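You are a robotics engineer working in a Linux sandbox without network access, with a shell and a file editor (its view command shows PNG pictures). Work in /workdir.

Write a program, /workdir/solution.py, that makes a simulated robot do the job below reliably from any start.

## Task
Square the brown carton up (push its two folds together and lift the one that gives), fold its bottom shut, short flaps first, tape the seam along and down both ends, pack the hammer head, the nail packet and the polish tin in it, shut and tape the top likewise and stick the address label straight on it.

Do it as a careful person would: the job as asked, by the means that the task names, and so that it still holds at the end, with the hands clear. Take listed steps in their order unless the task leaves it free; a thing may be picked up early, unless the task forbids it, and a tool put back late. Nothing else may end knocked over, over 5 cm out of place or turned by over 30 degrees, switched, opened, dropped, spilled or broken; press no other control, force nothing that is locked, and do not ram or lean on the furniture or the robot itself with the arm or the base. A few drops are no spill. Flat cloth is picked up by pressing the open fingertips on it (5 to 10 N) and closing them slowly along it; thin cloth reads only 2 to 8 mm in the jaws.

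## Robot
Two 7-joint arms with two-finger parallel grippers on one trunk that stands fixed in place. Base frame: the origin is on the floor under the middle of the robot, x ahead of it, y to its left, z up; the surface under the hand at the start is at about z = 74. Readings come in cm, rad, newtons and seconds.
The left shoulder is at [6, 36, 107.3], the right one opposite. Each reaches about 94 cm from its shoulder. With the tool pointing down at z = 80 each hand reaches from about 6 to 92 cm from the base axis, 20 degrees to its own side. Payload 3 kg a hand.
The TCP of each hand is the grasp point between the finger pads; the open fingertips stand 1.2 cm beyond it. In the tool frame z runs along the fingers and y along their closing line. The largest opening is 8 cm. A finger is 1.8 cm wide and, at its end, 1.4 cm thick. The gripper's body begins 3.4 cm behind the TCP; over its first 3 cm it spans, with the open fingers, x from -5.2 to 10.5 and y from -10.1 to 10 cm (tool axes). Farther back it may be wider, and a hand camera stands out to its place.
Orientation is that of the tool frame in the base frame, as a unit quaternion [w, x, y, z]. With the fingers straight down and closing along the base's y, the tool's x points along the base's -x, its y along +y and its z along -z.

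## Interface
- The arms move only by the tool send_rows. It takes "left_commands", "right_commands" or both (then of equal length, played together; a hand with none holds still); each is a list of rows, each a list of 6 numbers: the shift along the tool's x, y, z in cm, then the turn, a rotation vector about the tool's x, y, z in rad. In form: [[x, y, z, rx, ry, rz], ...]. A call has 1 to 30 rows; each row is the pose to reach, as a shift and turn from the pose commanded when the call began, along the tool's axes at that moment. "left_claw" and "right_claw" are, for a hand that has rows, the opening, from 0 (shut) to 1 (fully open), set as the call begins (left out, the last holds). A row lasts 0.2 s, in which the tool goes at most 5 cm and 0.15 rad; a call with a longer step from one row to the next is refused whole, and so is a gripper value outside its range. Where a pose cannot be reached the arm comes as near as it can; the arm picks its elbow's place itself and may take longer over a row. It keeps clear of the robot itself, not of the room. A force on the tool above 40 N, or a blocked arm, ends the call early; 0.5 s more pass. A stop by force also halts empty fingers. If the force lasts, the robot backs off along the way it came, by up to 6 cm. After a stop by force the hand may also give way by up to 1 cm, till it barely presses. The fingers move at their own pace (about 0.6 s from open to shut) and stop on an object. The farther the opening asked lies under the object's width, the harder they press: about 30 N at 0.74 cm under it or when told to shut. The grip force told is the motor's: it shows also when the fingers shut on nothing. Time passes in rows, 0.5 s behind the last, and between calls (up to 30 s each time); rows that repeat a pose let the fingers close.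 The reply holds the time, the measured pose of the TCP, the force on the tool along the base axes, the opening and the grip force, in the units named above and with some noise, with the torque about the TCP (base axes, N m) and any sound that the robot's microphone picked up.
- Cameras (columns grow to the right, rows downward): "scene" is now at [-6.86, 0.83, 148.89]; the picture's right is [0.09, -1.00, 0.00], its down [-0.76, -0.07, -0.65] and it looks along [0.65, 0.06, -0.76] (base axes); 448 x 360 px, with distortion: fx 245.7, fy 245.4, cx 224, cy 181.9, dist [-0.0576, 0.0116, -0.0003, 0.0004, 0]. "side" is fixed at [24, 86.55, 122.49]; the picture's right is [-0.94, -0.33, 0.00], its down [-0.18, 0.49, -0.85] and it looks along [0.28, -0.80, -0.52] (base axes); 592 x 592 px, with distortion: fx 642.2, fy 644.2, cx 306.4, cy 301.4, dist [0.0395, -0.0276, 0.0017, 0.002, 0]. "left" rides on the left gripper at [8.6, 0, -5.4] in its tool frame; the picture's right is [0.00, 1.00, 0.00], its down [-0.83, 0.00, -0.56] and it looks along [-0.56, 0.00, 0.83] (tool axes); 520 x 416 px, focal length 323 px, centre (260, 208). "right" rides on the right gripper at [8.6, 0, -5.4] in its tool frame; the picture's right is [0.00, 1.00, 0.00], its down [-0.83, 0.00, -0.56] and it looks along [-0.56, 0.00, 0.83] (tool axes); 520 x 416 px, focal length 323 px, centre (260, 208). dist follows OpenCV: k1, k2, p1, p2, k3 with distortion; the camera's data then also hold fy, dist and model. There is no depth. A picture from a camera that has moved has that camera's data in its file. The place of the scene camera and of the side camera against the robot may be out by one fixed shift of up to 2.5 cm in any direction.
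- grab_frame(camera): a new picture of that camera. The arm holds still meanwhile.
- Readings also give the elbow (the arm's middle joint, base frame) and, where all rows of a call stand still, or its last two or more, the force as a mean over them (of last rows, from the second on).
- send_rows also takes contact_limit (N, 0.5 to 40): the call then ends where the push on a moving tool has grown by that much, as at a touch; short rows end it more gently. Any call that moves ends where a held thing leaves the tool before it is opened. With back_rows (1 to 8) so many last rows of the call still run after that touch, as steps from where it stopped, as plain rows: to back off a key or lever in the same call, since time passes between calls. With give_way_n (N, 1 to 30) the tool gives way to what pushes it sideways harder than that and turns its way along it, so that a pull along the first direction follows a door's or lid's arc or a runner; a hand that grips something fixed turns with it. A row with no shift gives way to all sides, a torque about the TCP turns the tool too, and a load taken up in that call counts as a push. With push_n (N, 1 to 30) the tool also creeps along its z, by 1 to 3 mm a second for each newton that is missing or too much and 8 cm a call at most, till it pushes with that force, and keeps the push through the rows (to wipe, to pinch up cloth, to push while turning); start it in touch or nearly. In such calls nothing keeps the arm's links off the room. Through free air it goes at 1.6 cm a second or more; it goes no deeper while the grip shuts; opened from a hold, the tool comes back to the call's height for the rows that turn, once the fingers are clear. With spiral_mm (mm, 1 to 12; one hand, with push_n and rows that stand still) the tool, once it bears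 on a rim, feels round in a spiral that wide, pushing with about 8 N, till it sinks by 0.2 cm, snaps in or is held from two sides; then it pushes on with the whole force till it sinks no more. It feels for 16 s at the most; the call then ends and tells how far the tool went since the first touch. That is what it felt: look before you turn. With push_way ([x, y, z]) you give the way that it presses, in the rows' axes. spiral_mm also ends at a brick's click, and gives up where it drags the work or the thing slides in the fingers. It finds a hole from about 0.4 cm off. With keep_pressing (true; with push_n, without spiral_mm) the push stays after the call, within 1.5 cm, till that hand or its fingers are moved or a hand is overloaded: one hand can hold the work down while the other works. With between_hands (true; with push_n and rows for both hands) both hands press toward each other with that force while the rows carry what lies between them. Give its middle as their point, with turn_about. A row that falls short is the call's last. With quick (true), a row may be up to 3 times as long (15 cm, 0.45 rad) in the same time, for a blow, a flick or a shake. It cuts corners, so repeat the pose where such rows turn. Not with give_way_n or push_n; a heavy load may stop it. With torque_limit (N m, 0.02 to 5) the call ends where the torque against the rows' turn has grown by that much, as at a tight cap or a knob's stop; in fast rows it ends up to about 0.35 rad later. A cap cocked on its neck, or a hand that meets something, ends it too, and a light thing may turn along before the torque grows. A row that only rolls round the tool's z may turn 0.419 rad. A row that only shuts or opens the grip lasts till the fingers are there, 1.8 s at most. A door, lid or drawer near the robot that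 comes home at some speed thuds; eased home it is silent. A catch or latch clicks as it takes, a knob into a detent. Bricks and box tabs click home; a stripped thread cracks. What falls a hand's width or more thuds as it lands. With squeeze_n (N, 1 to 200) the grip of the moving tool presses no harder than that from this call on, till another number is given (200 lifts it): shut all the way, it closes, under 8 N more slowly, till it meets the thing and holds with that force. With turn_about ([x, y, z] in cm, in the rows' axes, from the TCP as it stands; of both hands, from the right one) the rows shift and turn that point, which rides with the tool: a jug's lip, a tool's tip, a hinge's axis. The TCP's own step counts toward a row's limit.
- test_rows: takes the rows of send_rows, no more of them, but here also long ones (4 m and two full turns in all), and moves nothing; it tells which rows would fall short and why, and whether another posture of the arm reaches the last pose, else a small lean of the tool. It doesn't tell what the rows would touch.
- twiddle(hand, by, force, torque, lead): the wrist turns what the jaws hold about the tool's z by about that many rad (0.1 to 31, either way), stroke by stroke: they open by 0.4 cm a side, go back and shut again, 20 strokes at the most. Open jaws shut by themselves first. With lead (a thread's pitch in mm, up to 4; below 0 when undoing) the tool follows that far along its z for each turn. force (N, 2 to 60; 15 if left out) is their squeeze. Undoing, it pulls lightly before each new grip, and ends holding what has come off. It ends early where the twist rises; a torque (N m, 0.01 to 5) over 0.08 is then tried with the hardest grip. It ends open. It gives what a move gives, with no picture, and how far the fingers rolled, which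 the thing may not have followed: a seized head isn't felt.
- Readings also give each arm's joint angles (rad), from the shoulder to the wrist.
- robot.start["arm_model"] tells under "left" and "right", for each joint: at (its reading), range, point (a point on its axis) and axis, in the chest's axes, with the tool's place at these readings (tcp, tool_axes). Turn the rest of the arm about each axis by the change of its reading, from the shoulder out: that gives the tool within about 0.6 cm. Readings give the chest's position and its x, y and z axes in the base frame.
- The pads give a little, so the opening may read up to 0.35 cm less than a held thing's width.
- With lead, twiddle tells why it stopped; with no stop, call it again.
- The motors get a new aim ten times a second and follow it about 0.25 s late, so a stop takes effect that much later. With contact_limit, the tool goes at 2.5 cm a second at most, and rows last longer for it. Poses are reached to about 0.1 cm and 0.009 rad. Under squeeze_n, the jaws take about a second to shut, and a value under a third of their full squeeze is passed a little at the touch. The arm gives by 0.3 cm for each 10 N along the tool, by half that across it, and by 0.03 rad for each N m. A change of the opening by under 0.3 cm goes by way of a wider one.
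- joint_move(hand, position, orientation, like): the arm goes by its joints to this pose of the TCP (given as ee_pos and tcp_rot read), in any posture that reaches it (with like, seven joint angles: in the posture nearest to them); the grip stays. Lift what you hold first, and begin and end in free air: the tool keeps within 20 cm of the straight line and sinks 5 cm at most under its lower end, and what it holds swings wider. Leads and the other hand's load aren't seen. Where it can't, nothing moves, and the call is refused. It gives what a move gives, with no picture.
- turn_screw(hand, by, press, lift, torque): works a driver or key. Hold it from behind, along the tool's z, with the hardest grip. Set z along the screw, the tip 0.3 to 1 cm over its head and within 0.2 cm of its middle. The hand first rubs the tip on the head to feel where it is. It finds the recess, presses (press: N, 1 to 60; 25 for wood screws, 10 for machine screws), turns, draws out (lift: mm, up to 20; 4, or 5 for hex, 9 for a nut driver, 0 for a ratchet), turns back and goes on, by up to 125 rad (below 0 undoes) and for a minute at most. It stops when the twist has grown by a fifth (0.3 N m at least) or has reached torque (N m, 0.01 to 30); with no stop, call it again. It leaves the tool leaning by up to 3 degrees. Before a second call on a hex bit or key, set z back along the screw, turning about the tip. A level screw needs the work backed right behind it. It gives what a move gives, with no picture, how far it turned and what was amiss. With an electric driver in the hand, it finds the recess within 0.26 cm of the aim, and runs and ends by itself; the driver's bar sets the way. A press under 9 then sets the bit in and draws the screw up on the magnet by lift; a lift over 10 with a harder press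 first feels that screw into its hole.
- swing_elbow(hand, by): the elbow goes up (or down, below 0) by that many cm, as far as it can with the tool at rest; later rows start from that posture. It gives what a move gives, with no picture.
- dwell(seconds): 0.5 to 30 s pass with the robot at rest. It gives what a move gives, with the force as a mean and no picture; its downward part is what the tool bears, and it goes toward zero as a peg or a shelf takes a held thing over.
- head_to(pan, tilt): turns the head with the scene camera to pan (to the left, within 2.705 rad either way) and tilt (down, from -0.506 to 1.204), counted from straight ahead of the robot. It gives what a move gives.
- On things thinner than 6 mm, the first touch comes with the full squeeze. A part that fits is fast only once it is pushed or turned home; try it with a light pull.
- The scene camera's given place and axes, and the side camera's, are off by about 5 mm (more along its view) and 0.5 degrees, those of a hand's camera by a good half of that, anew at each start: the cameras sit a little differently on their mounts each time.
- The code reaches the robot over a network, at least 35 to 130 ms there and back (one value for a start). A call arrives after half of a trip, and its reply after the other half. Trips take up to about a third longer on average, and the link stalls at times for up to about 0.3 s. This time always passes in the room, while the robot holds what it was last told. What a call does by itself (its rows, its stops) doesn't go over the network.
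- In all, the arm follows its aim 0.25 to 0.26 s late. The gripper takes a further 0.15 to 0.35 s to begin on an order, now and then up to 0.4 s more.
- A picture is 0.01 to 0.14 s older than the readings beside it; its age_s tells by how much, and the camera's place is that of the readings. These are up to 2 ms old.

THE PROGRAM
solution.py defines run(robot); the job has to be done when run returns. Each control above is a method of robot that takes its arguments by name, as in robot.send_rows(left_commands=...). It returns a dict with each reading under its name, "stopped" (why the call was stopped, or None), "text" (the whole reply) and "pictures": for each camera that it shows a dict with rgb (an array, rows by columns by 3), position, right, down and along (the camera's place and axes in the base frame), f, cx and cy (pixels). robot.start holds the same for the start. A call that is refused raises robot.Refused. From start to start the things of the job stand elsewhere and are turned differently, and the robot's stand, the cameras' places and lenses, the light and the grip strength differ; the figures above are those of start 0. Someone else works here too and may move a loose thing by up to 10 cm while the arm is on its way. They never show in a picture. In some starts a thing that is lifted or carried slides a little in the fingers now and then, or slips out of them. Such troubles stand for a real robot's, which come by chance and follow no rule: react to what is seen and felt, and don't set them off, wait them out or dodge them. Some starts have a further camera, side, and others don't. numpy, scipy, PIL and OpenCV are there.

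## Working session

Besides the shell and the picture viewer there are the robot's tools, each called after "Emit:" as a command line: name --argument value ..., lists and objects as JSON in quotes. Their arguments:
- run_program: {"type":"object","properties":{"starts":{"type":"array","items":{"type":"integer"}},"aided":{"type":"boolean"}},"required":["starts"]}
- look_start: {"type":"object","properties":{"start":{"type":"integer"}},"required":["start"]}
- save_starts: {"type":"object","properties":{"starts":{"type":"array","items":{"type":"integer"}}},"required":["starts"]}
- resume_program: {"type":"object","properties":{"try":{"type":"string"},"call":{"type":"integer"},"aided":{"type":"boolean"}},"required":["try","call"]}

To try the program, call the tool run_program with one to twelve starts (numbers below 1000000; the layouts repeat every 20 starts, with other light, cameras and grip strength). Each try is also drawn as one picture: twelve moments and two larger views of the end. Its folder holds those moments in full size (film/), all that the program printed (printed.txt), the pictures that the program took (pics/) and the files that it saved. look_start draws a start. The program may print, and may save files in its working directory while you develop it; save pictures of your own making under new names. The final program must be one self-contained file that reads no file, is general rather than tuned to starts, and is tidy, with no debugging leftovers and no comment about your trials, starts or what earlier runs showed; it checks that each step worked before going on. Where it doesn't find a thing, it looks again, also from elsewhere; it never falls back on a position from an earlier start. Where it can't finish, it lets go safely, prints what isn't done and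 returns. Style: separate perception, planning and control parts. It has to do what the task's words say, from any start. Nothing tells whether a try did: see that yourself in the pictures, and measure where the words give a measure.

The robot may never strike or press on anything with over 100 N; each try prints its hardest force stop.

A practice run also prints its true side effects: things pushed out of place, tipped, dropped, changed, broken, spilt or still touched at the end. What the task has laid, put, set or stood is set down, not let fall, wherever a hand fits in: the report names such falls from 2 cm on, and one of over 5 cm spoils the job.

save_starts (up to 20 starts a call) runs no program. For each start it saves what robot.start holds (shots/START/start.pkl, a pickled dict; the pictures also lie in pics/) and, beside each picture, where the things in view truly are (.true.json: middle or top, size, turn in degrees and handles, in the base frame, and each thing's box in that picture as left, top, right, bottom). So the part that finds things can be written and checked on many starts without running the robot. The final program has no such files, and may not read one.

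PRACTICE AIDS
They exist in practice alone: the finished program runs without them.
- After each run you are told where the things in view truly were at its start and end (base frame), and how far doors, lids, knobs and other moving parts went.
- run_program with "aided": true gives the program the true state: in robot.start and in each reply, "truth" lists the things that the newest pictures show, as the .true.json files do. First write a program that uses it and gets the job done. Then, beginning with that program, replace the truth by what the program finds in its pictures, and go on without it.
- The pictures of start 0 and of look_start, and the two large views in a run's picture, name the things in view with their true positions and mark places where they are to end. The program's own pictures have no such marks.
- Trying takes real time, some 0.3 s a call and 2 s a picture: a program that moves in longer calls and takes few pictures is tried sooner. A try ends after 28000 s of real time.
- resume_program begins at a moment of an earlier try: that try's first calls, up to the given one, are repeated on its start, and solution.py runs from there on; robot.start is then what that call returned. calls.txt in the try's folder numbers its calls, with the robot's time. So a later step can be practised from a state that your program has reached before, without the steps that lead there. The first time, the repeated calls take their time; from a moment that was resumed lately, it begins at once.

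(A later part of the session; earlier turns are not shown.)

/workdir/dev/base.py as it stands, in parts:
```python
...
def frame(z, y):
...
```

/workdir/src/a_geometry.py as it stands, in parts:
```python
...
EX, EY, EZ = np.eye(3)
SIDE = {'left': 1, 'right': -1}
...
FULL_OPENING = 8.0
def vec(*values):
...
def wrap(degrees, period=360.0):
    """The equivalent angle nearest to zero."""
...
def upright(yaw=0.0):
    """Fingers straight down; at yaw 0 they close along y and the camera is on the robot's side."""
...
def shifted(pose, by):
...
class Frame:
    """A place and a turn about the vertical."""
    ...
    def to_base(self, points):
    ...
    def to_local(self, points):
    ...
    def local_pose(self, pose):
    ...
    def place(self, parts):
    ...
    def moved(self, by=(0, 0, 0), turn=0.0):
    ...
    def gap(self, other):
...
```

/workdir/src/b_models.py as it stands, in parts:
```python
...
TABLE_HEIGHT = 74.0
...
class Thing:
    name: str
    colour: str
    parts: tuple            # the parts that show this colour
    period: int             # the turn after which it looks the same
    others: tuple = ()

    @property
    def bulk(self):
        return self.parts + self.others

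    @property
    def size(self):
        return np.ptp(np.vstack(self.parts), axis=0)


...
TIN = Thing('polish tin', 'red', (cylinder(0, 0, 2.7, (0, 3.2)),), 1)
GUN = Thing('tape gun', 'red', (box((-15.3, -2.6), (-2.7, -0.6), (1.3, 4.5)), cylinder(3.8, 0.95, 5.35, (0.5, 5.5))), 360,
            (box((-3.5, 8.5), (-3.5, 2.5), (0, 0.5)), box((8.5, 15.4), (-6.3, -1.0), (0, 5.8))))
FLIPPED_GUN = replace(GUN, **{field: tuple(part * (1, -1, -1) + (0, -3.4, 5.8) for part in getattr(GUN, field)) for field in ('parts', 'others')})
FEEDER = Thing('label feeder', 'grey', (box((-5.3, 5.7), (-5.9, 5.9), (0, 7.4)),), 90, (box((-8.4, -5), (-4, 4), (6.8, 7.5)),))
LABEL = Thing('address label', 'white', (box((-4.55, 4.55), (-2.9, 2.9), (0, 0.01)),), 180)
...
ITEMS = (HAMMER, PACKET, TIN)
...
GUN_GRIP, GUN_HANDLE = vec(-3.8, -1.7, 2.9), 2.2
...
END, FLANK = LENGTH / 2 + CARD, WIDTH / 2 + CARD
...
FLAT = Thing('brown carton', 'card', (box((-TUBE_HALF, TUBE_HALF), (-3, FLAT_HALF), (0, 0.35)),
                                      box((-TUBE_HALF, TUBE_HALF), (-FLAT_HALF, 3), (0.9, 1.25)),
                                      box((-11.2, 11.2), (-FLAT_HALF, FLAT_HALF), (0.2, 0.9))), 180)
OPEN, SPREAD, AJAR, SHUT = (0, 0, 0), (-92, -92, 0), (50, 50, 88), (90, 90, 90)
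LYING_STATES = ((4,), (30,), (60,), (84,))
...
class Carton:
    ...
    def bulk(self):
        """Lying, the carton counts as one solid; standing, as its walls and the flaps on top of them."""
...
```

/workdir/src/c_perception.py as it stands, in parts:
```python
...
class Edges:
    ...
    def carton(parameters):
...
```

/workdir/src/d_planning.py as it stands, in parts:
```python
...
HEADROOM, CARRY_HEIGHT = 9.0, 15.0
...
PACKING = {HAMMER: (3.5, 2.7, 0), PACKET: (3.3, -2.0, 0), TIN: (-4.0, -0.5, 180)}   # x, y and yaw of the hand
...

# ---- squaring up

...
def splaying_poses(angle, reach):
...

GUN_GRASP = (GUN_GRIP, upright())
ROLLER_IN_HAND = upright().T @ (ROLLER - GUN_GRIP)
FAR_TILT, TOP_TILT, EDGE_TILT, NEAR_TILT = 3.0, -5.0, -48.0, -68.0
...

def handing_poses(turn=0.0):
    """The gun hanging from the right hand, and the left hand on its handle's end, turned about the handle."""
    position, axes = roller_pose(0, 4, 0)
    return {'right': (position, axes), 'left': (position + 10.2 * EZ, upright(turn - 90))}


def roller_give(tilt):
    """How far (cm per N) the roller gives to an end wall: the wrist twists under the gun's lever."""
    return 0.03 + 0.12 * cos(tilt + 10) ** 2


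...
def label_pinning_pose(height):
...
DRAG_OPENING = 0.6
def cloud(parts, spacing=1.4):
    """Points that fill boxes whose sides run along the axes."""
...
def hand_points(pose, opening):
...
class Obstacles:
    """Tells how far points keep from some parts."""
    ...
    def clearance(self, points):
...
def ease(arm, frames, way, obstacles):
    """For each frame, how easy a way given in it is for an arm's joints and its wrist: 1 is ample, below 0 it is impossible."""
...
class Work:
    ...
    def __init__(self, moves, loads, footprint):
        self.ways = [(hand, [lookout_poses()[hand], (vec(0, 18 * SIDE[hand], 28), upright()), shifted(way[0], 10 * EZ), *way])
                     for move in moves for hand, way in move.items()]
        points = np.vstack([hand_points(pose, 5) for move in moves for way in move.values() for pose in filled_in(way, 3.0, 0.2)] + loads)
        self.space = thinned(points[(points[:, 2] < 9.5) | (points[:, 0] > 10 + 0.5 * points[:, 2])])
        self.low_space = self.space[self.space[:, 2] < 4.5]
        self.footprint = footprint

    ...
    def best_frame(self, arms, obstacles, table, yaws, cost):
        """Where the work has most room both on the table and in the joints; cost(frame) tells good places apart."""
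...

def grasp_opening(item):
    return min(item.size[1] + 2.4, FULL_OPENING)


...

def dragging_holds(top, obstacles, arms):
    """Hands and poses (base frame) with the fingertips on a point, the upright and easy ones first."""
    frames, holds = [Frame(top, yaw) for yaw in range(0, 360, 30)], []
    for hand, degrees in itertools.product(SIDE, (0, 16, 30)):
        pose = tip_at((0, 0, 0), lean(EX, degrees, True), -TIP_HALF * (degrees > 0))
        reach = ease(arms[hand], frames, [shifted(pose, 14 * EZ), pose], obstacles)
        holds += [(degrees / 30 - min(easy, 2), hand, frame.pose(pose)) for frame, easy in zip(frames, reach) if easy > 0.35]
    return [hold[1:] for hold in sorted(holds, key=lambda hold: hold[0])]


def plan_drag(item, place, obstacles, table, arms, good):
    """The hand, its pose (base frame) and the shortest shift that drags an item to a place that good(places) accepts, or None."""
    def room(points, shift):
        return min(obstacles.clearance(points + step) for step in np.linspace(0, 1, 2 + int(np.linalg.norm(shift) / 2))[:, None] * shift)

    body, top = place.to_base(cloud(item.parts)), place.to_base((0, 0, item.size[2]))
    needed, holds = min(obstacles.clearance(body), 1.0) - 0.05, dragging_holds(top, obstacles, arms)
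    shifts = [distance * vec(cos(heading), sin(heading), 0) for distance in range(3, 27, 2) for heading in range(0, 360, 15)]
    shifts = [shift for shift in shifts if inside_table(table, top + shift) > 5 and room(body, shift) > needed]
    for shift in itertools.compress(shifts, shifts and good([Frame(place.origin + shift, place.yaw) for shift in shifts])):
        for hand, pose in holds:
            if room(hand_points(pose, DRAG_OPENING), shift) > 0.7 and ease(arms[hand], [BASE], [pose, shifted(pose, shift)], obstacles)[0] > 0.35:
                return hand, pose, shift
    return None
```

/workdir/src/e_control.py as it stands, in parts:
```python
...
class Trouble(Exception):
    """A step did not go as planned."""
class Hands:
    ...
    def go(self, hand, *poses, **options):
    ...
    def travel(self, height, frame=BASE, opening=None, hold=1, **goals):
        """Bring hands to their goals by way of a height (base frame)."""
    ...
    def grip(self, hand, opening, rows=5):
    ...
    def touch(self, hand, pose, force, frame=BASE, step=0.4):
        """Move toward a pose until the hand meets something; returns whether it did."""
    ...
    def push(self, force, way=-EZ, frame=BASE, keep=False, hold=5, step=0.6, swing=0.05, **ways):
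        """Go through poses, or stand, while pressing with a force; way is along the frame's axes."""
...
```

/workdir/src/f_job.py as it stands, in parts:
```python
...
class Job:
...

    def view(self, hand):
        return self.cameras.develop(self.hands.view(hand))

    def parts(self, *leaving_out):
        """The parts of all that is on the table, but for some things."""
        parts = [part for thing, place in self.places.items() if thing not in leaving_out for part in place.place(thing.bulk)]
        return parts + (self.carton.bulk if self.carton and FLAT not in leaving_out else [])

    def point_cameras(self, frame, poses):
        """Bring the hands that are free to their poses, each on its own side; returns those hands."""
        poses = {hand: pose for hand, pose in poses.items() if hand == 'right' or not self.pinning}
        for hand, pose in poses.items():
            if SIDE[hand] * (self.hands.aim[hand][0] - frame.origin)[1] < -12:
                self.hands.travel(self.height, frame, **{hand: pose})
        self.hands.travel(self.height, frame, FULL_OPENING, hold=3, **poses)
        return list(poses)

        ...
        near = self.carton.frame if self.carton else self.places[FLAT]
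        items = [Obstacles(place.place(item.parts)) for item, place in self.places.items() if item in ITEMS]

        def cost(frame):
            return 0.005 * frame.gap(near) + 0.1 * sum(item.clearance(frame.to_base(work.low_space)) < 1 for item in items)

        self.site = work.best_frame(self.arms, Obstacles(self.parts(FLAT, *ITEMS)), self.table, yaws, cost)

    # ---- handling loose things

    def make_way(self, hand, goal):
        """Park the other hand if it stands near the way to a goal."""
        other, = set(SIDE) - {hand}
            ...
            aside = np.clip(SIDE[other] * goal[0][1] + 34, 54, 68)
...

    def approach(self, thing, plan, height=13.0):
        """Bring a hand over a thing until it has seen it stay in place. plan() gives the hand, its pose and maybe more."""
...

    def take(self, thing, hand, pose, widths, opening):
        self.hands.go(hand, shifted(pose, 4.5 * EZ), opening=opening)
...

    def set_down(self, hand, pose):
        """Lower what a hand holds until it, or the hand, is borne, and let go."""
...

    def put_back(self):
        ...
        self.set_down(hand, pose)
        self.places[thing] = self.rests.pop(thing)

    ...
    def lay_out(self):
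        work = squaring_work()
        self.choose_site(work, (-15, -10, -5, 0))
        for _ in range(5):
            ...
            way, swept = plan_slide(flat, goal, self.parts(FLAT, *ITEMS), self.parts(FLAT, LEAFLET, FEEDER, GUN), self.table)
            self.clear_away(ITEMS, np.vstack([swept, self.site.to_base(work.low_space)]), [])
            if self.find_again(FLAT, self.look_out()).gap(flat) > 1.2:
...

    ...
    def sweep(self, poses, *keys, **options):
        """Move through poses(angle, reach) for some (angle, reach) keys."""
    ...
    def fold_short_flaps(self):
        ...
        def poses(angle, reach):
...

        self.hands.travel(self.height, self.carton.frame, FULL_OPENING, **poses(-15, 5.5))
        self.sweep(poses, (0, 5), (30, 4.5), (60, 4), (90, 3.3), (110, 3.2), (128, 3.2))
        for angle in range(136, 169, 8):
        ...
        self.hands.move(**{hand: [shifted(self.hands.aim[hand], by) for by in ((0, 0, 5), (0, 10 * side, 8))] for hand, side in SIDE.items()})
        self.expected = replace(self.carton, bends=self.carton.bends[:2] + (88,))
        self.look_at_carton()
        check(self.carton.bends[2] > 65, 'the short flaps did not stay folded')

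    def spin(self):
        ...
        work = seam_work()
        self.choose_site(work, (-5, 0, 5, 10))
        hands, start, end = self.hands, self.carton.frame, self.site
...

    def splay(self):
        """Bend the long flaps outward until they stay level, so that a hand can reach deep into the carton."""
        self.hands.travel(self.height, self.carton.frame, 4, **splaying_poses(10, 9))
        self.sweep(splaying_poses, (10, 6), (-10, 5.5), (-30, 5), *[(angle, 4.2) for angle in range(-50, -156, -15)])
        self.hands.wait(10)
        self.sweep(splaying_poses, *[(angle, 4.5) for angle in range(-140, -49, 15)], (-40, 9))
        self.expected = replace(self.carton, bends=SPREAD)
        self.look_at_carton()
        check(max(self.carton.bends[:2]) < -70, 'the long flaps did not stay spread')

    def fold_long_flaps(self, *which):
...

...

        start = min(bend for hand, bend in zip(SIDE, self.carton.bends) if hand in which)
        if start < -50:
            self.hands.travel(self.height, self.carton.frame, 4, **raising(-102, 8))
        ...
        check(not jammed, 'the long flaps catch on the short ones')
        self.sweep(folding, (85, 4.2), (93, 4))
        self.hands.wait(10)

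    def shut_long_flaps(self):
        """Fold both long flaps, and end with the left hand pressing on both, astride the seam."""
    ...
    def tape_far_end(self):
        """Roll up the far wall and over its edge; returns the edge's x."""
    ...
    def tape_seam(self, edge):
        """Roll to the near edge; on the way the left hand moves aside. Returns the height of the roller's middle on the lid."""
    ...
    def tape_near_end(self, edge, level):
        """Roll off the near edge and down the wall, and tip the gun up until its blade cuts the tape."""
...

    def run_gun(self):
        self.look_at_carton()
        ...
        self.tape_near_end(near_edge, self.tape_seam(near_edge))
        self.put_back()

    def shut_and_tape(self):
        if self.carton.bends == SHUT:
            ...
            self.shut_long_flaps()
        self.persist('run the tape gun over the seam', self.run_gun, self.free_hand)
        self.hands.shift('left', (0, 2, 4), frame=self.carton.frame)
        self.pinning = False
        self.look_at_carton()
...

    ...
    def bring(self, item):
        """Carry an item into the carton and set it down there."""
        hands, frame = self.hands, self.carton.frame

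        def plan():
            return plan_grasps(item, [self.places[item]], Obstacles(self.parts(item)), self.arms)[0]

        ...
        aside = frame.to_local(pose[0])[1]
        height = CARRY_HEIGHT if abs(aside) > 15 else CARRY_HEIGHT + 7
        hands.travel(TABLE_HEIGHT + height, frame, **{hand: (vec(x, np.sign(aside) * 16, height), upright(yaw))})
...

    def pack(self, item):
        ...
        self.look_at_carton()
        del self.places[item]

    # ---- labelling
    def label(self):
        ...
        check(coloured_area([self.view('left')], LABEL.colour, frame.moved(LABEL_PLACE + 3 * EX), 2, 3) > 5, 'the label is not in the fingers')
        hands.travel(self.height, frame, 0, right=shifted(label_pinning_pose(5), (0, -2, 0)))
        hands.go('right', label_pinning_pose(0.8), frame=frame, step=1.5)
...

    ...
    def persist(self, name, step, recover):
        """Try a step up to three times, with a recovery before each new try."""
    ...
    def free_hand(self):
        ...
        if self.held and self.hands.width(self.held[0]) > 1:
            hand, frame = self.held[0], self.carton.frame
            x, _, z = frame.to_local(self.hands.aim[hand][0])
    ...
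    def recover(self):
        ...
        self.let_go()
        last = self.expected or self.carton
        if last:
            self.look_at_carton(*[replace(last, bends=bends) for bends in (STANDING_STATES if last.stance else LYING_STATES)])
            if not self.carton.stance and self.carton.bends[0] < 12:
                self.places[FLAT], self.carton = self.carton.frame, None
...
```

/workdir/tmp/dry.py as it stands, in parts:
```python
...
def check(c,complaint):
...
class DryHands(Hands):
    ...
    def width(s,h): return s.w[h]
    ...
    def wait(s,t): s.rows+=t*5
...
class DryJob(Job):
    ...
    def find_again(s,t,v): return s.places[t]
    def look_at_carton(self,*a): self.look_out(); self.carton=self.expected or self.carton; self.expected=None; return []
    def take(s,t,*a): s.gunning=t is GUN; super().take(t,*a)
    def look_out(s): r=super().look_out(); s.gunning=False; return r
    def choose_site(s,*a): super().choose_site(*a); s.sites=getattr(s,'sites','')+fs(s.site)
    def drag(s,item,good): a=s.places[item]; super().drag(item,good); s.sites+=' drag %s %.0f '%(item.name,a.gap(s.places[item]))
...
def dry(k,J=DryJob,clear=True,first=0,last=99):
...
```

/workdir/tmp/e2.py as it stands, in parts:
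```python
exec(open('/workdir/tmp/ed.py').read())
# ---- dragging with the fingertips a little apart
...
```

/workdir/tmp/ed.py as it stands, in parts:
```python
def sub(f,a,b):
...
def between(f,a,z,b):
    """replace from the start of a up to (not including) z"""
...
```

```bash
cd /workdir; cp -r src bak/src_056; cat > tmp/e1.py <<'E'
exec(open('/workdir/tmp/ed.py').read())
# models
sub('b',"FLIPPED_GUN = replace(GUN, **{field: tuple(part * (1, -1, -1) + (0, -3.4, 5.8) for part in getattr(GUN, field)) for field in ('parts', 'others')})\n","")
# planning
between('d',"def handing_poses","def roller_give","")
sub('d',"GUN_GRASP = (GUN_GRIP, upright())\n","")
between('d',"def grasp_opening","def dragging_holds",'''def grasp_width(thing):
    return GUN_HANDLE if thing is GUN else thing.size[1]


def grasp_opening(thing):
    return min(grasp_width(thing) + 2.4, FULL_OPENING)


def plan_grasps(thing, places, obstacles, arms):
    """For each place of a thing, the hand and its pose (base frame) for lifting it there, or None where no hand gets at it."""
    turns, pose = range(0, 360, 30 if thing is TIN else 180), (vec(0, 0, thing.size[2] - 0.4), upright())
    if thing is GUN:
        turns, pose, arms = (0,), (GUN_GRIP, upright()), {'right': arms['right']}
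    frames, points = [place.moved(turn=turn) for place in places for turn in turns], hand_points(pose, grasp_opening(thing))
    room = np.array([obstacles.clearance(frame.to_base(points)) for frame in frames])
    options = [[] for _ in places]
    for hand, arm in arms.items():
        reach = ease(arm, frames, [shifted(pose, 16 * EZ), pose], obstacles)
        for k in np.flatnonzero((room > 0.5) & (reach > 0.35)):
            merit = min(room[k], 1.5) + 0.5 * min(reach[k], 2) + 0.01 * SIDE[hand] * frames[k].origin[1]
            options[k // len(turns)].append((merit, hand, frames[k].pose(pose)))
    return [max(found, key=lambda option: option[0])[1:] if found else None for found in options]


''')
sub('d',"itertools.product(SIDE, (0, 16, 30))","itertools.product(arms, (0, 16, 30))")
sub('d',"def plan_drag(item, place, obstacles","def plan_drag(thing, place, obstacles")
sub('d',"that drags an item to a place","that drags a thing to a place")
sub('d',"body, top = place.to_base(cloud(item.parts)), place.to_base((0, 0, item.size[2]))","body, top = place.to_base(cloud(thing.bulk)), place.to_base((0, 0, np.vstack(thing.bulk)[:, 2].max()))")
sub('d',"        self.low_space = self.space[self.space[:, 2] < 4.5]\n","        self.low_space = self.space[self.space[:, 2] < 7]\n")
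# job
sub('f','''    def view(self, hand):
        return self.cameras''','''    @property
    def free_arms(self):
        return {hand: arm for hand, arm in self.arms.items() if hand == 'right' or not self.pinning}

    def view(self, hand):
        return self.cameras''')
between('f','    def parts(self','    def point_cameras','''    def parts(self, *leaving_out):
        """The parts of all that is on the table or will be put back on it, but for some things."""
        parts = [part for thing, place in (*self.places.items(), *self.rests.items()) if thing not in leaving_out for part in place.place(thing.bulk)]
        return parts + (self.carton.bulk if self.carton and FLAT not in leaving_out else [])

''')
sub('f',"for hand, pose in poses.items() if hand == 'right' or not self.pinning}","for hand, pose in poses.items() if hand in self.free_arms}")
between('f','    def choose_site','    # ---- handling loose','''    def choose_site(self, work, yaws, movable):
        """The best frame for some work: clear of what must stay put and, if that can be, of movable things and near the carton."""
        near = self.carton.frame if self.carton else self.places[FLAT]
        prices = [(0.5 if thing is GUN else 0.1, Obstacles(self.places[thing].place(thing.bulk))) for thing in movable]

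        def cost(frame):
            return 0.005 * frame.gap(near) + sum(price for price, thing in prices if thing.clearance(frame.to_base(work.low_space)) < 1.3)

        self.site = work.best_frame(self.arms, Obstacles(self.parts(FLAT, *movable)), self.table, yaws, cost)

''')
sub('f',"def approach(self, thing, plan, height=13.0):","def approach(self, thing, plan, height):")
between('f','    def take(self','    def set_down','''    def pick_up(self, thing, height):
        """Grasp a thing on the table, after dragging it to where a hand gets at it if need be; returns that hand."""
        def grasp():
            return plan_grasps(thing, [self.places[thing]], Obstacles(self.parts(thing)), self.free_arms)[0]

        def plan():
            if not grasp():
                self.clear_away([GUN] if thing is GUN else [item for item in ITEMS if item in self.places], self.site.origin[None], self.carton.bulk)
            return grasp()

        hand, pose = self.approach(thing, plan, height)
        self.hands.go(hand, shifted(pose, 4.5 * EZ), opening=grasp_opening(thing))
        check(not self.hands.touch(hand, pose, 6, step=0.6), f'the fingers met something beside the {thing.name}')
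        self.hands.grip(hand, 0)
        check(abs(self.hands.width(hand) - grasp_width(thing)) < 0.6, f'the {thing.name} is not in the fingers')
        self.held = hand, thing, self.rests.setdefault(thing, self.places[thing]).pose(self.places[thing].local_pose(pose))
        return hand

''')
between('f','        self.places[thing] = self.rests.pop','    # ---- squaring up','''        self.places[thing] = self.rests[thing]

    def drag(self, thing, plan):
        """Drag a thing under the fingertips; plan() gives the hand, its pose and the shift."""
        hand, pose, shift = self.approach(thing, plan, 15 if thing is GUN else 13)
        if thing is GUN:
            self.rests.setdefault(GUN, self.places[GUN])
        self.make_way(hand, shifted(pose, shift))
        self.hands.go(hand, shifted(pose, 0.8 * EZ), opening=DRAG_OPENING)
        self.hands.push(8, **{hand: []})
        self.hands.push(8, step=1.0, hold=2, **{hand: [shifted(self.hands.aim[hand], shift)]})
        self.hands.shift(hand, 3 * EZ, 13 * EZ)
        self.hands.grip(hand, FULL_OPENING)
        self.places[thing] = Frame(self.places[thing].origin + shift, self.places[thing].yaw)
        self.find_again(thing, [self.view(hand)])

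    def clear_away(self, things, space, bulk):
        """Drag things out of a space (points), to where a hand can lift them beside some bulk. Returns whether any needed it."""
        def good(thing, places, room, *ignored):
            grasps = plan_grasps(thing, places, Obstacles(self.parts(FLAT, thing, *ignored) + bulk), self.free_arms)
            return [grasp and Obstacles(place.place(thing.bulk)).clearance(space) > room for place, grasp in zip(places, grasps)]

        def plan(thing, *ignored):
            return plan_drag(thing, self.places[thing], Obstacles(self.parts(thing, *ignored)), self.table, self.free_arms,
                             lambda places: good(thing, places, 2.2, *ignored))

        for drags in range(7):
            misplaced = [thing for thing in things if not good(thing, [self.places[thing]], 1.0)[0]]
            if not misplaced:
                return drags > 0
            thing = max(misplaced, key=lambda thing: self.places[thing].gap(self.site))
            if not plan(thing):
                others = [item for item in ITEMS if item in things and item is not thing]
                past_others = plan(thing, *others)
                check(past_others, f'there is no free place for the {thing.name}')
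                body = self.places[thing].to_base(1.5 * cloud(thing.bulk))
                self.clear_away(others, np.vstack([space, *[body + share * past_others[2] for share in np.linspace(0, 1, 9)]]), bulk)
            self.drag(thing, lambda: plan(thing))
        raise Trouble('the things stay in the way')

''')
sub('f',"self.choose_site(work, (-15, -10, -5, 0))","self.choose_site(work, (-15, -10, -5, 0), (*ITEMS, GUN))")
sub('f',"self.clear_away(ITEMS, np.vstack([swept, self.site.to_base(work.low_space)]), [])","self.clear_away((*ITEMS, GUN), np.vstack([swept, self.site.to_base(work.low_space)]), [])")
sub('f',"self.choose_site(work, (-5, 0, 5, 10))","self.choose_site(work, (-5, 0, 5, 10), ITEMS)")
# expected states set before acting
sub('f','''        self.expected = replace(self.carton, bends=self.carton.bends[:2] + (88,))
''','')
sub('f','''        self.hands.travel(self.height, self.carton.frame, FULL_OPENING, **poses(-15, 5.5))
''','''        self.expected = replace(self.carton, bends=self.carton.bends[:2] + (88,))
        self.hands.travel(self.height, self.carton.frame, FULL_OPENING, **poses(-15, 5.5))
''')
sub('f','''        self.expected = replace(self.carton, bends=SPREAD)
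''','')
sub('f','''        self.hands.travel(self.height, self.carton.frame, 4, **splaying_poses(10, 9))
''','''        self.expected = replace(self.carton, bends=SPREAD)
        self.hands.travel(self.height, self.carton.frame, 4, **splaying_poses(10, 9))
''')
sub('f','''        start = min(bend for hand, bend in zip(SIDE, self.carton.bends) if hand in which)
''','''        bends = dict(zip(SIDE, self.carton.bends))
        self.expected = replace(self.carton, bends=(*{**bends, **dict.fromkeys(which, AJAR[0])}.values(), AJAR[2]))
        start = min(bends[hand] for hand in which)
''')
sub('f','''        self.sweep(folding, (85, 4.2), (93, 4))
        self.hands.wait(10)
''','''        self.sweep(folding, (85, 4.2), (93, 4))
        self.hands.wait(10)
        self.carton, self.expected = self.expected, None
''')
between('f','    def run_gun','    def shut_and_tape','''    def take_gun(self):
        """Pick up the gun wherever it lies, and hold it up near its own place."""
        self.pick_up(GUN, 17)
        (x, y, _), axes = self.held[2]
        height = TABLE_HEIGHT + self.carton.stance.top + 13
        self.hands.travel(height, hold=3, right=(vec(min(x, 62), y, height), axes))

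    def run_gun(self):
        self.look_at_carton()
        self.take_gun()
        near_edge = self.tape_far_end() - 2 * END
        self.tape_near_end(near_edge, self.tape_seam(near_edge))

    def return_gun(self):
        if not self.held:
            self.take_gun()
        self.put_back()
        self.hands.shift('right', 3 * EZ, opening=FULL_OPENING, hold=4)
        home, now = self.rests[GUN], self.find_again(GUN, [self.view('right')])
        check(home.gap(now) < 3 and abs(wrap(now.yaw - home.yaw)) < 15, 'the tape gun is not back in its place')
        del self.rests[GUN]

''')
sub('f','''self.run_gun, self.free_hand)
''','''self.run_gun, self.free_hand)
        self.persist('put the tape gun back', self.return_gun, self.free_hand)
''')
between('f','''        def plan():
            return plan_grasps(item, [self.places[item]]''','''        height = CARRY_HEIGHT if''','''        hand = self.pick_up(item, 13)
        x, y, yaw = PACKING[item]
        aside = frame.to_local(hands.aim[hand][0])[1]
''')
sub('f','''        hands, frame = self.hands, self.carton.frame

        hand = self.pick_up''','''        hands, frame = self.hands, self.carton.frame
        hand = self.pick_up''')
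sub('f',"        del self.places[item]\n","        del self.places[item], self.rests[item]\n")
sub('f',"hands.travel(self.height, frame, 0, right=shifted(label_pinning_pose(5)","hands.travel(self.height, frame, DRAG_OPENING, right=shifted(label_pinning_pose(5)")
between('f',"            hand, frame = self.held[0], self.carton.frame","            self.put_back()",'''            hand = self.held[0]
            x, _, z = self.hands.aim[hand][0] - self.site.origin * EX
            away = np.clip(x / 6, -2, 2)
            self.hands.shift(hand, (away, 0, 1), (away, 0, max(self.height + 13 - z, 9)), step=2)
''')
between('f',"        last = self.expected or self.carton","            if not self.carton.stance and",'''        last = self.carton or self.expected
        if last:
            states = LYING_STATES if not last.stance else (AJAR,) if last.bends == SHUT else ()
            self.look_at_carton(*[replace(last, bends=bends) for bends in states])
''')
E
python tmp/e1.py; python build.py final; cat tmp/dry.py; cat tmp/h5.py
```

```text
"""kinematic dry run of the Job with ideal perception: joint margins and clearances per step"""
exec(open('/workdir/tmp/post.py').read())
LAY=pickle.load(open('/workdir/tmp/layouts.pkl','rb')); S0=pickle.load(open('/workdir/shots/0/start.pkl','rb'))
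TH={t.name:t for t in (HAMMER,PACKET,TIN,GUN,FEEDER,LEAFLET,FLAT)}
def check(c,complaint):
    if not c and ('free place' in complaint or 'gets at' in complaint): raise Trouble(complaint)
def segdist(a,b,c,d):
    t=np.linspace(0,1,7)[:,None]; A=a+(b-a)*t; B=c+(d-c)*t; return np.linalg.norm(A[:,None]-B[None],axis=2).min()
class Bot: start=S0; Refused=ValueError
class DryHands(Hands):
    def __init__(s,robot):
        super().__init__(robot); s.q={h:vec(*S0[h+'_joint angles']) for h in SIDE}; s.w={h:8. for h in SIDE}; s.rec={}; s.tag=''; s.rows=0; s.clear=True; s.trace=[]
    def note(s,key,v,extra=''):
        r=s.rec.setdefault(s.tag,{})
        if v<r.get(key,(99,))[0]: r[key]=(v,extra,s.where())
    def where(s):
        f=sys._getframe()
        while f and not isinstance(f.f_locals.get('self'),Job): f=f.f_back
        if f.f_code.co_name in ('sweep','roll'): f=f.f_back
        return '%s:%d'%(f.f_code.co_name,f.f_lineno-f.f_code.co_firstlineno)
    def pose(s,h): return s.aim[h] if hasattr(s,'aim') else super().pose(h)
    def force(s,h): return s.job.carton.frame.axes@vec(5.2,0,0) if s.job.held and s.job.carton and s.job.roller()[2]<s.job.carton.stance.top else np.zeros(3)
    def width(s,h): return s.w[h]
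    def heard(s,x): return 'cut' if abs(s.aim['right'][1][2,0])>cos(42) else ''
    def wait(s,t): s.rows+=t*5
    def view(s,h): return None
    def unwind(s,h):
        s.q[h]=ik(h,*s.aim[h],Arm.EASY)[0] if s.job.always or np.abs(s.q[h][[2,4]]).max()>0.5 else s.q[h]
    def move(s,frame=BASE,step=4.5,swing=0.14,hold=1,opening=None,limits=None,**ways):
        W={h:[frame.pose(p) for p in w] for h,w in ways.items()}
        s.rows+=len(next(iter(s._paths(W,step,swing,hold).values())))+3
        paths=s._paths(W,3.0,0.12,1)
        for h in ways:
            if opening is not None: s.w[h]=opening
        fixed=Obstacles([p for t,F in s.job.places.items() if t in (LEAFLET,FEEDER) or t is GUN and not s.job.gunning for p in F.place(t.bulk)])
        for k in range(len(next(iter(paths.values())))):
            for h in paths:
                s.aim[h]=paths[h][k]; q=globals()['step'](h,s.q[h],s.aim[h],2); m=margin(q); s.note(h[0].upper(),m.min(),'j%d%s'%(m.argmin()+1,'+' if q[m.argmin()]>RG[m.argmin()].mean() else '-'))
                if m.min()<-0.4: q=ik(h,*s.aim[h],Arm.EASY)[0]
                s.q[h]=q; s.trace.append((s.tag,h,q))
            if s.clear and k%2==0:
                B={h:[s.aim[h][0]+b@s.aim[h][1].T for b in hand_boxes(s.w[h])] for h in SIDE}
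                if np.linalg.norm(s.aim['left'][0]-s.aim['right'][0])<38: s.note('hands',Obstacles(B['left']).clearance(hand_points(s.aim['right'],s.w['right'])))
                for h in paths: s.note('fixed',fixed.clearance(hand_points(s.aim[h],s.w[h])),h[0])
                if s.job.held and s.job.gunning: s.note('gun',fixed.clearance(s.aim['right'][0]+(cloud(GUN.bulk)-GUN_GRIP)@upright()@s.aim['right'][1].T))
                L={h:fkj(h,s.q[h])[3] for h in SIDE}; ch={h:[L[h][1],L[h][3],L[h][5],L[h][6],s.aim[h][0]-8*s.aim[h][1][:,2]] for h in SIDE}
                s.note('arms',min(segdist(a,b,c,d) for a,b in zip(ch['left'],ch['left'][1:]) for c,d in zip(ch['right'],ch['right'][1:]))-12)
                for h in paths: s.note('links',min(fixed.clearance(np.linspace(ch[h][1],ch[h][2],5)),fixed.clearance(np.array(ch[h][2:4])),ch[h][2][2]-74,ch[h][3][2]-74)-6,h[0])
        return False
class DryJob(Job):
    always=False; gunning=False
    def view(s,h): return None
    def survey(self):
        self.photograph(SURVEY); P=LAY[self.k]; d=P['d']
        self.places={TH[n]:Frame(vec(*P[n][0],74),P[n][1]) for n in TH}; self.table=np.float32(box((33.5+d[0],103+d[0]),(-50+d[1],66+d[1]),(0,))[[0,1,3,2],None,:2])
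    def find_again(s,t,v): return s.places[t]
    def look_at_carton(self,*a): self.look_out(); self.carton=self.expected or self.carton; self.expected=None; return []
    def take(s,t,*a): s.gunning=t is GUN; super().take(t,*a)
    def look_out(s): r=super().look_out(); s.gunning=False; return r
    def choose_site(s,*a): super().choose_site(*a); s.sites=getattr(s,'sites','')+fs(s.site)
    def drag(s,item,good): a=s.places[item]; super().drag(item,good); s.sites+=' drag %s %.0f '%(item.name,a.gap(s.places[item]))
def coloured_area(*a): return 20
def measure_tape(*a): return 1,(4,4)
def find_thing(*a): return Frame(np.zeros(3))
def dry(k,J=DryJob,clear=True,first=0,last=99):
    j=J(Bot); j.k=k; j.hands=DryHands(Bot); j.hands.job=j; j.hands.clear=clear
    for i,(n,st) in enumerate(j.steps()[:1]+[('-',lambda:0)]+j.steps()[1:]):
        if i>last or 0<i<first: continue
        j.hands.tag='s%d'%i
        try: st()
        except Exception as e: print('  EXC',n,repr(e)); break
    return j
LIMITS=dict(L=0.12,R=0.12,hands=1.0,fixed=1.0,gun=1.0,arms=0.5,links=0.5)
def report(j):
    print(j.k,LAY[j.k]['d'].round(),'site',j.sites,'t=%ds'%(j.hands.rows/5))
    for t,r in j.hands.rec.items():
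        o=['%s %.2f %s %s'%(k,*v) for k,v in r.items() if v[0]<LIMITS[k]]
        if o: print('   ',t,' | '.join(o))
if __name__=='__main__':
    for k in map(int,sys.argv[1:]): report(dry(k)); sys.stdout.flush()
exec(open('/workdir/tmp/dry.py').read().split("if __name__")[0])
j=DryJob(Bot); W=seam_work()
for k in map(int,sys.argv[1:]):
    P=LAY[k]; d=P['d']; j.places={TH[n]:Frame(vec(*P[n][0],74),P[n][1]) for n in TH}; table=np.float32(box((33.5+d[0],103+d[0]),(-50+d[1],66+d[1]),(0,))[[0,1,3,2],None,:2]); o=''
    for skip,yaws in (((),(-5,0,5,10)),((GUN,),(-5,0,5,10,15))):
        ob=Obstacles(j.parts(FLAT,*ITEMS,*skip)); f=W.best_frame(j.arms,ob,table,yaws,lambda f:0)
        o+=' | %s room %.1f reach %.2f'%(fs(f),W.room(f,ob,table),min(ease(j.arms[h],[f],w,ob)[0] for h,w in W.ways))
    print(k,o,flush=True)
```

```bash
cd /workdir; python - <<'E'
exec(open('/workdir/tmp/ed.py').read())
sub('f',"check(abs(self.hands.width(hand) - grasp_width(thing)) < 0.6, f'the {thing.name} is not in the fingers')",
"check(min(grasp_width(thing), thing.size[2]) - 0.6 < self.hands.width(hand) < grasp_width(thing) + 0.6, f'the {thing.name} is not in the fingers')")
s=open('tmp/dry.py').read()
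s=s.replace("def take(s,t,*a): s.gunning=t is GUN; super().take(t,*a)","def pick_up(s,t,*a): s.gunning=t is GUN; return super().pick_up(t,*a)")
s=s.replace("return 1,(4,4)","return 1,1")
s=s.replace("def drag(s,item,good): a=s.places[item]; super().drag(item,good);","def drag(s,item,good): a=s.places[item]; s.gunning=item is GUN; super().drag(item,good); s.gunning=False;")
open('tmp/dry.py','w').write(s)
E
(time python tmp/dry.py 12 7 2 > tmp/dry_a.txt 2>&1) 2>&1 | grep real & (python tmp/dry.py 13 4 10 > tmp/dry_b.txt 2>&1); wait; cat tmp/dry_a.txt tmp/dry_b.txt
```

```text
real	4m27.377s
12 [-10.  -5.] site (47.0,-2.0,0.0) drag nail packet 3  drag polish tin 7  drag tape gun 13 (45.0,5.0,-2.5) t=887s
    s2 L -0.35 j7+ square_up:14 | fixed 0.88 l drag:6 | links -0.59 l square_up:16
    s6 R 0.01 j5+ tape_near_end:3 | hands 0.94  tape_seam:6
    s7 R -0.42 j6- point_cameras:6 | links -0.26 l turn_over:13
    s10 fixed 0.98 l pick_up:12 | links -1.00 l pick_up:12
    s11 R 0.10 j4+ bring:7
    s13 hands 0.94  tape_seam:6 | fixed -0.46 l fold_long_flaps:12 | R -0.12 j5+ tape_near_end:3 | gun 0.96  tape_far_end:3
    s14 L 0.04 j4+ label:5 | fixed -0.10 l label:7 | links -1.11 l label:6
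7 [ -5. -10.] site (50.0,-7.0,-2.5) drag nail packet 3  drag tape gun 17 (42.0,10.0,7.5) drag nail packet 9  t=919s
    s2 L 0.06 j7+ square_up:14
    s6 L 0.05 j4+ tape_seam:6 | R 0.02 j4+ tape_near_end:3 | hands 0.94  tape_seam:6
    s7 L 0.12 j4+ turn_over:4 | fixed 0.79 l turn_over:11
    s11 R 0.10 j4+ bring:7
    s13 L 0.10 j4+ tape_seam:6 | hands 0.94  tape_seam:6 | R 0.06 j4+ tape_near_end:3
    s14 fixed -0.10 l label:7 | links -1.11 l label:6 | L -0.18 j4+ label:18
2 [ 5. -5.] site (51.0,3.0,-15.0) drag nail packet 9 (54.0,9.0,-2.5) t=846s
    s2 fixed 0.77 l drag:6
    s6 hands 0.94  tape_seam:6
    s7 links 0.15 l turn_over:13
    s10 fixed 0.96 l pick_up:12
    s13 hands 0.94  tape_seam:6
    s14 fixed -0.10 l label:7 | links -1.11 l label:6
13 [-10. -10.] site (49.0,-3.0,-2.5) drag nail packet 5  drag tape gun 9 (48.0,1.0,-7.5) t=875s
    s2 fixed 0.85 l drag:8 | links 0.36 l square_up:17
    s6 R -0.10 j5+ tape_near_end:3 | hands 0.94  tape_seam:6
    s10 L 0.12 j4+ bring:7 | fixed 0.85 l pick_up:12
    s13 hands 0.94  tape_seam:6 | R 0.01 j5+ tape_near_end:3 | gun 0.75  tape_far_end:3
    s14 L -0.02 j4+ label:5 | fixed -0.10 l label:7 | links -1.11 l label:6
4 [-5.  0.] site (50.0,7.0,-5.0) drag nail packet 3  drag tape gun 11 (49.0,10.0,0.0) t=874s
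    s2 L 0.03 j7+ square_up:14 | links 0.25 l square_up:17
    s6 hands 0.94  tape_seam:6
    s10 fixed 0.50 l pick_up:12
    s13 hands 0.94  tape_seam:6
    s14 L 0.11 j4+ label:18 | fixed -0.10 l label:7 | links -1.11 l label:6
10 [15. -5.] site (60.0,8.0,-10.0) drag hammer head 9 (60.0,12.0,0.0) drag hammer head 3  t=873s
    s6 hands 0.94  tape_seam:6
    s13 hands 0.94  tape_seam:6
    s14 fixed -0.10 l label:7 | links -1.11 l label:6
```

```bash
cd /workdir; python build.py dev tries=6; cp -r src bak/src_057
```

```text
(no output)
```

Emit:
run_program --starts '[30,32,38,40,41,44,47,48,51,52,53,55]' --aided true

```text
start 30: the program ran to its end; ended at 547 s after 159 calls; force stops 1, the hardest at 40 N; side effects: none; picture: runs/057_start30/film.png
truly, at the start (base frame, cm): brown carton middle [61.7, 11.2, 74.2], turned -67.0 degrees; hammer head middle [55.9, 28.3, 75.5], turned -169.0 degrees; brown carton inside top [58.0, 9.7, 81.3], turned -67.0 degrees; nail packet middle [64.5, 40.1, 75.4], turned 154.0 degrees; polish tin middle [60.2, -40.2, 75.6], turned -24.0 degrees; address label middle [80.0, 39.1, 81.5], turned -85.0 degrees; brown carton back bottom flap middle [59.6, -4.8, 75.1], turned to 0.0 degrees (shut 90.0, open 0.0); brown carton right bottom flap middle [61.1, -7.5, 74.4], turned to -0.0 degrees (shut 90.0, open 0.0); brown carton front bottom flap middle [54.2, 8.1, 74.2], turned to 0.0 degrees (shut 90.0, open 0.0); brown carton left bottom flap middle [53.4, 11.0, 74.8], turned to 0.0 degrees (shut 90.0, open 0.0); brown carton back wall middle [67.1, -1.7, 75.1], turned to 178.0 degrees (shut 90.0, open 0.0); brown carton right wall middle [68.3, -4.5, 74.4], turned to 2.0 degrees (shut 90.0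, open 0.0); brown carton left wall middle [60.5, 14.0, 74.8], turned to 2.0 degrees (shut 90.0, open 0.0); red tape gun middle [72.4, -21.6, 76.9], turned 10.0 degrees; brown carton back top flap middle [74.6, 1.4, 75.1], turned to 0.0 degrees (shut 90.0, open 0.0); brown carton right top flap middle [75.4, -1.5, 74.4], turned to -0.0 degrees (shut 90.0, open 0.0)
truly, at the end (base frame, cm): brown carton middle [59.8, 5.5, 85.6], turned 2.0 degrees; hammer head middle [79.3, 22.1, 75.5], turned -165.0 degrees; brown carton inside top [59.5, 12.7, 89.6], turned 2.0 degrees; nail packet middle [64.5, 40.1, 75.4], turned 154.0 degrees; polish tin middle [60.2, -40.2, 75.6], turned -24.0 degrees; address label middle [80.0, 39.1, 81.5], turned -85.0 degrees; brown carton right bottom flap middle [66.5, 13.1, 89.5], turned to 94.7 degrees (shut 90.0, open 0.0); brown carton front bottom flap middle [59.6, 9.1, 90.2], turned to 90.3 degrees (shut 90.0, open 0.0); brown carton right wall middle [70.0, 13.1, 85.6], turned to 87.3 degrees (shut 90.0, open 0.0); brown carton back bottom flap middle [60.0, 16.3, 90.2], turned to 90.4 degrees (shut 90.0, open 0.0); brown carton left bottom flap middle [53.2, 12.4, 89.5], turned to 94.8 degrees (shut 90.0, open 0.0); brown carton back wall middle [59.9, 19.9, 85.6], turned to 92.7 degrees (shut 90.0, open 0.0); brown carton right top flap middle [70.0, 13.1, 77.9], turned to -0.0 degrees (shut 90.0, open 0.0); brown carton left wall middle [49.7, 12.4, 85.6], turned to 87.3 degrees (shut 90.0, open 0.0); brown carton front top flap middle [59.8, 5.5, 77.5], turned to 0.0 degrees (shut 90.0, open 0.0); brown carton back top flap middle [59.9, 19.8, 77.5], turned to 1.5 degrees (shut 90.0, open 0.0)
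truly, parts that move: brown carton back bottom flap turns from 90 (shut) to 0 (open) degrees: 0 at the start, 0 to 90.5 on the way, 90.4 at the end; brown carton right bottom flap turns from 90 (shut) to 0 (open) degrees: -0 at the start, -0 to 156.3 on the way, 94.7 at the end; brown carton front bottom flap turns from 90 (shut) to 0 (open) degrees: 0 at the start, 0 to 90.5 on the way, 90.3 at the end; brown carton left bottom flap turns from 90 (shut) to 0 (open) degrees: 0 at the start, 0 to 156.4 on the way, 94.8 at the end; brown carton back wall turns from 90 (shut) to 0 (open) degrees: 178 at the start, 45 to 178 on the way, 92.7 at the end; brown carton right wall turns from 90 (shut) to 0 (open) degrees: 2 at the start, 2 to 135 on the way, 87.3 at the end; brown carton left wall turns from 90 (shut) to 0 (open) degrees: 2 at the start, 2 to 135 on the way, 87.3 at the end; brown carton back top flap turns from 90 (shut) to 0 (open) degrees: 0 at the start, -0.7 to 1.5 on the way, 1.5 at the end
call 68 Trying to turn the seam into reach: a move was stopped (stopped in row 2 (left hand): the force on the tool passed its limit at 40 N (the readings are from after the stop); the commanded pose is now the measured one).
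call 155 Trying to shut and tape the bottom: the right hand fell short.
call 157 Trying to shut and tape the bottom: the left hand fell short.
call 159 Trying to shut and tape the bottom: the left hand fell short.

start 32: the program ran to its end; ended at 760 s after 230 calls; force stops 0; side effects: none; picture: runs/057_start32/film.png
truly, at the start (base frame, cm): hammer head middle [29.8, 37.6, 75.5], turned -22.0 degrees; brown carton inside top [34.5, 9.4, 81.3], turned -68.0 degrees; nail packet middle [40.5, 38.9, 75.4], turned -82.0 degrees; polish tin middle [42.2, -39.0, 75.6], turned -160.0 degrees; address label middle [47.5, 32.0, 81.5], turned -87.0 degrees; label feeder middle [51.3, 32.2, 77.7], turned -87.0 degrees; brown carton back top flap middle [50.9, 1.0, 75.1], turned to 0.0 degrees (shut 90.0, open 0.0); brown carton back wall middle [43.4, -2.1, 75.1], turned to 178.0 degrees (shut 90.0, open 0.0); brown carton back bottom flap middle [35.8, -5.1, 75.1], turned to 0.0 degrees (shut 90.0, open 0.0); red tape gun middle [47.4, -21.6, 76.9], turned 10.0 degrees; leaflet middle [75.1, -0.9, 87.3], turned -89.0 degrees; brown carton front top flap middle [45.7, 13.9, 74.2], turned to 0.0 degrees (shut 90.0, open 0.0); brown carton left top flap middle [44.2, 16.6, 74.8], turned to 0.0 degrees (shut 90.0, open 0.0); brown carton left wall middle [37.0, 13.7, 74.8], turned to 2.0 degrees (shut 90.0, open 0.0); brown carton front bottom flap middle [30.6, 7.9, 74.2], turned to 0.0 degrees (shut 90.0, open 0.0); brown carton left bottom flap middle [29.8, 10.8, 74.8], turned to 0.0 degrees (shut 90.0, open 0.0)
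truly, at the end (base frame, cm): brown carton middle [45.3, -2.2, 78.7], turned 178.0 degrees; hammer head middle [29.8, 37.6, 75.5], turned -22.0 degrees; brown carton inside top [45.5, 5.0, 74.8], turned 178.0 degrees; nail packet middle [41.4, 41.8, 75.4], turned -82.0 degrees; polish tin middle [38.8, -45.1, 75.6], turned -160.0 degrees; address label middle [47.5, 32.0, 81.5], turned -87.0 degrees; label feeder middle [51.3, 32.2, 77.7], turned -87.0 degrees; brown carton back top flap middle [45.3, 15.7, 82.9], turned to -95.9 degrees (shut 90.0, open 0.0); brown carton back wall middle [45.2, 12.2, 78.7], turned to 92.4 degrees (shut 90.0, open 0.0); brown carton right top flap middle [35.0, 5.3, 86.5], turned to 0.0 degrees (shut 90.0, open 0.0); brown carton right wall middle [35.0, 5.3, 78.7], turned to 87.6 degrees (shut 90.0, open 0.0); brown carton back bottom flap middle [45.0, 8.6, 74.2], turned to 90.2 degrees (shut 90.0, open 0.0); brown carton right bottom flap middle [38.6, 5.3, 74.7], turned to 92.5 degrees (shut 90.0, open 0.0); brown carton left top flap middle [55.4, 4.7, 86.5], turned to 0.0 degrees (shut 90.0, open 0.0); brown carton front bottom flap middle [45.4, 1.4, 74.2], turned to 90.3 degrees (shut 90.0, open 0.0); brown carton left bottom flap middle [51.8, 4.7, 74.7], turned to 92.3 degrees (shut 90.0, open 0.0)
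truly, parts that move: brown carton back top flap turns from 90 (shut) to 0 (open) degrees: 0 at the start, -158.3 to 0.7 on the way, -95.9 at the end; brown carton back wall turns from 90 (shut) to 0 (open) degrees: 178 at the start, 45 to 178 on the way, 92.4 at the end; brown carton back bottom flap turns from 90 (shut) to 0 (open) degrees: 0 at the start, -0.2 to 90.5 on the way, 90.2 at the end; brown carton front top flap turns from 90 (shut) to 0 (open) degrees: 0 at the start, -159.1 to 0.8 on the way, -96.4 at the end; brown carton left top flap turns from 90 (shut) to 0 (open) degrees: 0 at the start, 0 to 0 on the way, 0 at the end; brown carton left wall turns from 90 (shut) to 0 (open) degrees: 2 at the start, 2 to 135 on the way, 87.6 at the end; brown carton front bottom flap turns from 90 (shut) to 0 (open) degrees: 0 at the start, 0 to 90.5 on the way, 90.3 at the end; brown carton left bottom flap turns from 90 (shut) to 0 (open) degrees: 0 at the start, 0 to 156.6 on the way, 92.3 at the end
tape 1 1.0 1.0
tape -1 1.0 1.0
call 212 Trying to pack the hammer head: the right hand fell short.
call 221 Trying to pack the hammer head: the right hand fell short.
call 230 Trying to pack the hammer head: the right hand fell short.

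start 38: the program ran to its end; ended at 1153 s after 369 calls; force stops 1, the hardest at 40 N; side effects: none; picture: runs/057_start38/film.png
truly, at the start (base frame, cm): brown carton middle [45.9, 17.3, 74.2], turned -56.0 degrees; hammer head middle [53.1, 47.6, 75.5], turned -130.0 degrees; brown carton inside top [42.7, 15.0, 81.3], turned -56.0 degrees; nail packet middle [48.8, 36.8, 75.4], turned -11.0 degrees; polish tin middle [49.3, -33.3, 75.6], turned -55.0 degrees; address label middle [67.7, 43.2, 81.5], turned -60.0 degrees; red tape gun middle [57.4, -16.6, 76.9], turned 10.0 degrees; brown carton right top flap middle [61.9, 7.5, 74.4], turned to -0.0 degrees (shut 90.0, open 0.0); brown carton back wall middle [53.8, 5.7, 75.1], turned to 178.0 degrees (shut 90.0, open 0.0); brown carton back top flap middle [60.5, 10.2, 75.1], turned to 0.0 degrees (shut 90.0, open 0.0); brown carton back bottom flap middle [47.0, 1.1, 75.1], turned to 0.0 degrees (shut 90.0, open 0.0); leaflet middle [86.7, 10.5, 87.3], turned -90.0 degrees; brown carton left top flap middle [50.7, 24.1, 74.8], turned to 0.0 degrees (shut 90.0, open 0.0); brown carton front top flap middle [52.7, 21.8, 74.2], turned to 0.0 degrees (shut 90.0, open 0.0); label feeder middle [70.9, 45.1, 77.7], turned -60.0 degrees; brown carton left wall middle [44.2, 19.8, 74.8], turned to 2.0 degrees (shut 90.0, open 0.0)
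truly, at the end (base frame, cm): brown carton middle [55.3, 6.6, 78.7], turned -175.0 degrees; hammer head middle [56.4, 16.5, 76.1], turned 7.0 degrees; brown carton inside top [54.6, 13.8, 74.8], turned -175.0 degrees; nail packet middle [57.8, 12.4, 76.1], turned 5.0 degrees; polish tin middle [50.4, 12.4, 76.3], turned 126.0 degrees; address label middle [54.0, 17.6, 83.5], turned -86.0 degrees; brown carton back top flap middle [53.7, 17.3, 83.3], turned to 90.3 degrees (shut 90.0, open 0.0); brown carton front top flap middle [55.0, 10.2, 83.3], turned to 90.2 degrees (shut 90.0, open 0.0); brown carton right top flap middle [47.7, 13.3, 82.9], turned to 89.9 degrees (shut 90.0, open 0.0); brown carton left top flap middle [60.9, 14.2, 82.9], turned to 89.9 degrees (shut 90.0, open 0.0); brown carton back wall middle [53.3, 20.9, 78.7], turned to 92.7 degrees (shut 90.0, open 0.0); brown carton left wall middle [64.5, 14.7, 78.7], turned to 87.3 degrees (shut 90.0, open 0.0); brown carton right wall middle [44.2, 12.8, 78.7], turned to 87.3 degrees (shut 90.0, open 0.0); red tape gun middle [57.5, -16.6, 76.9], turned 10.0 degrees; brown carton back bottom flap middle [53.7, 17.3, 74.2], turned to 90.0 degrees (shut 90.0, open 0.0); brown carton front bottom flap middle [55.0, 10.2, 74.2], turned to 90.0 degrees (shut 90.0, open 0.0)
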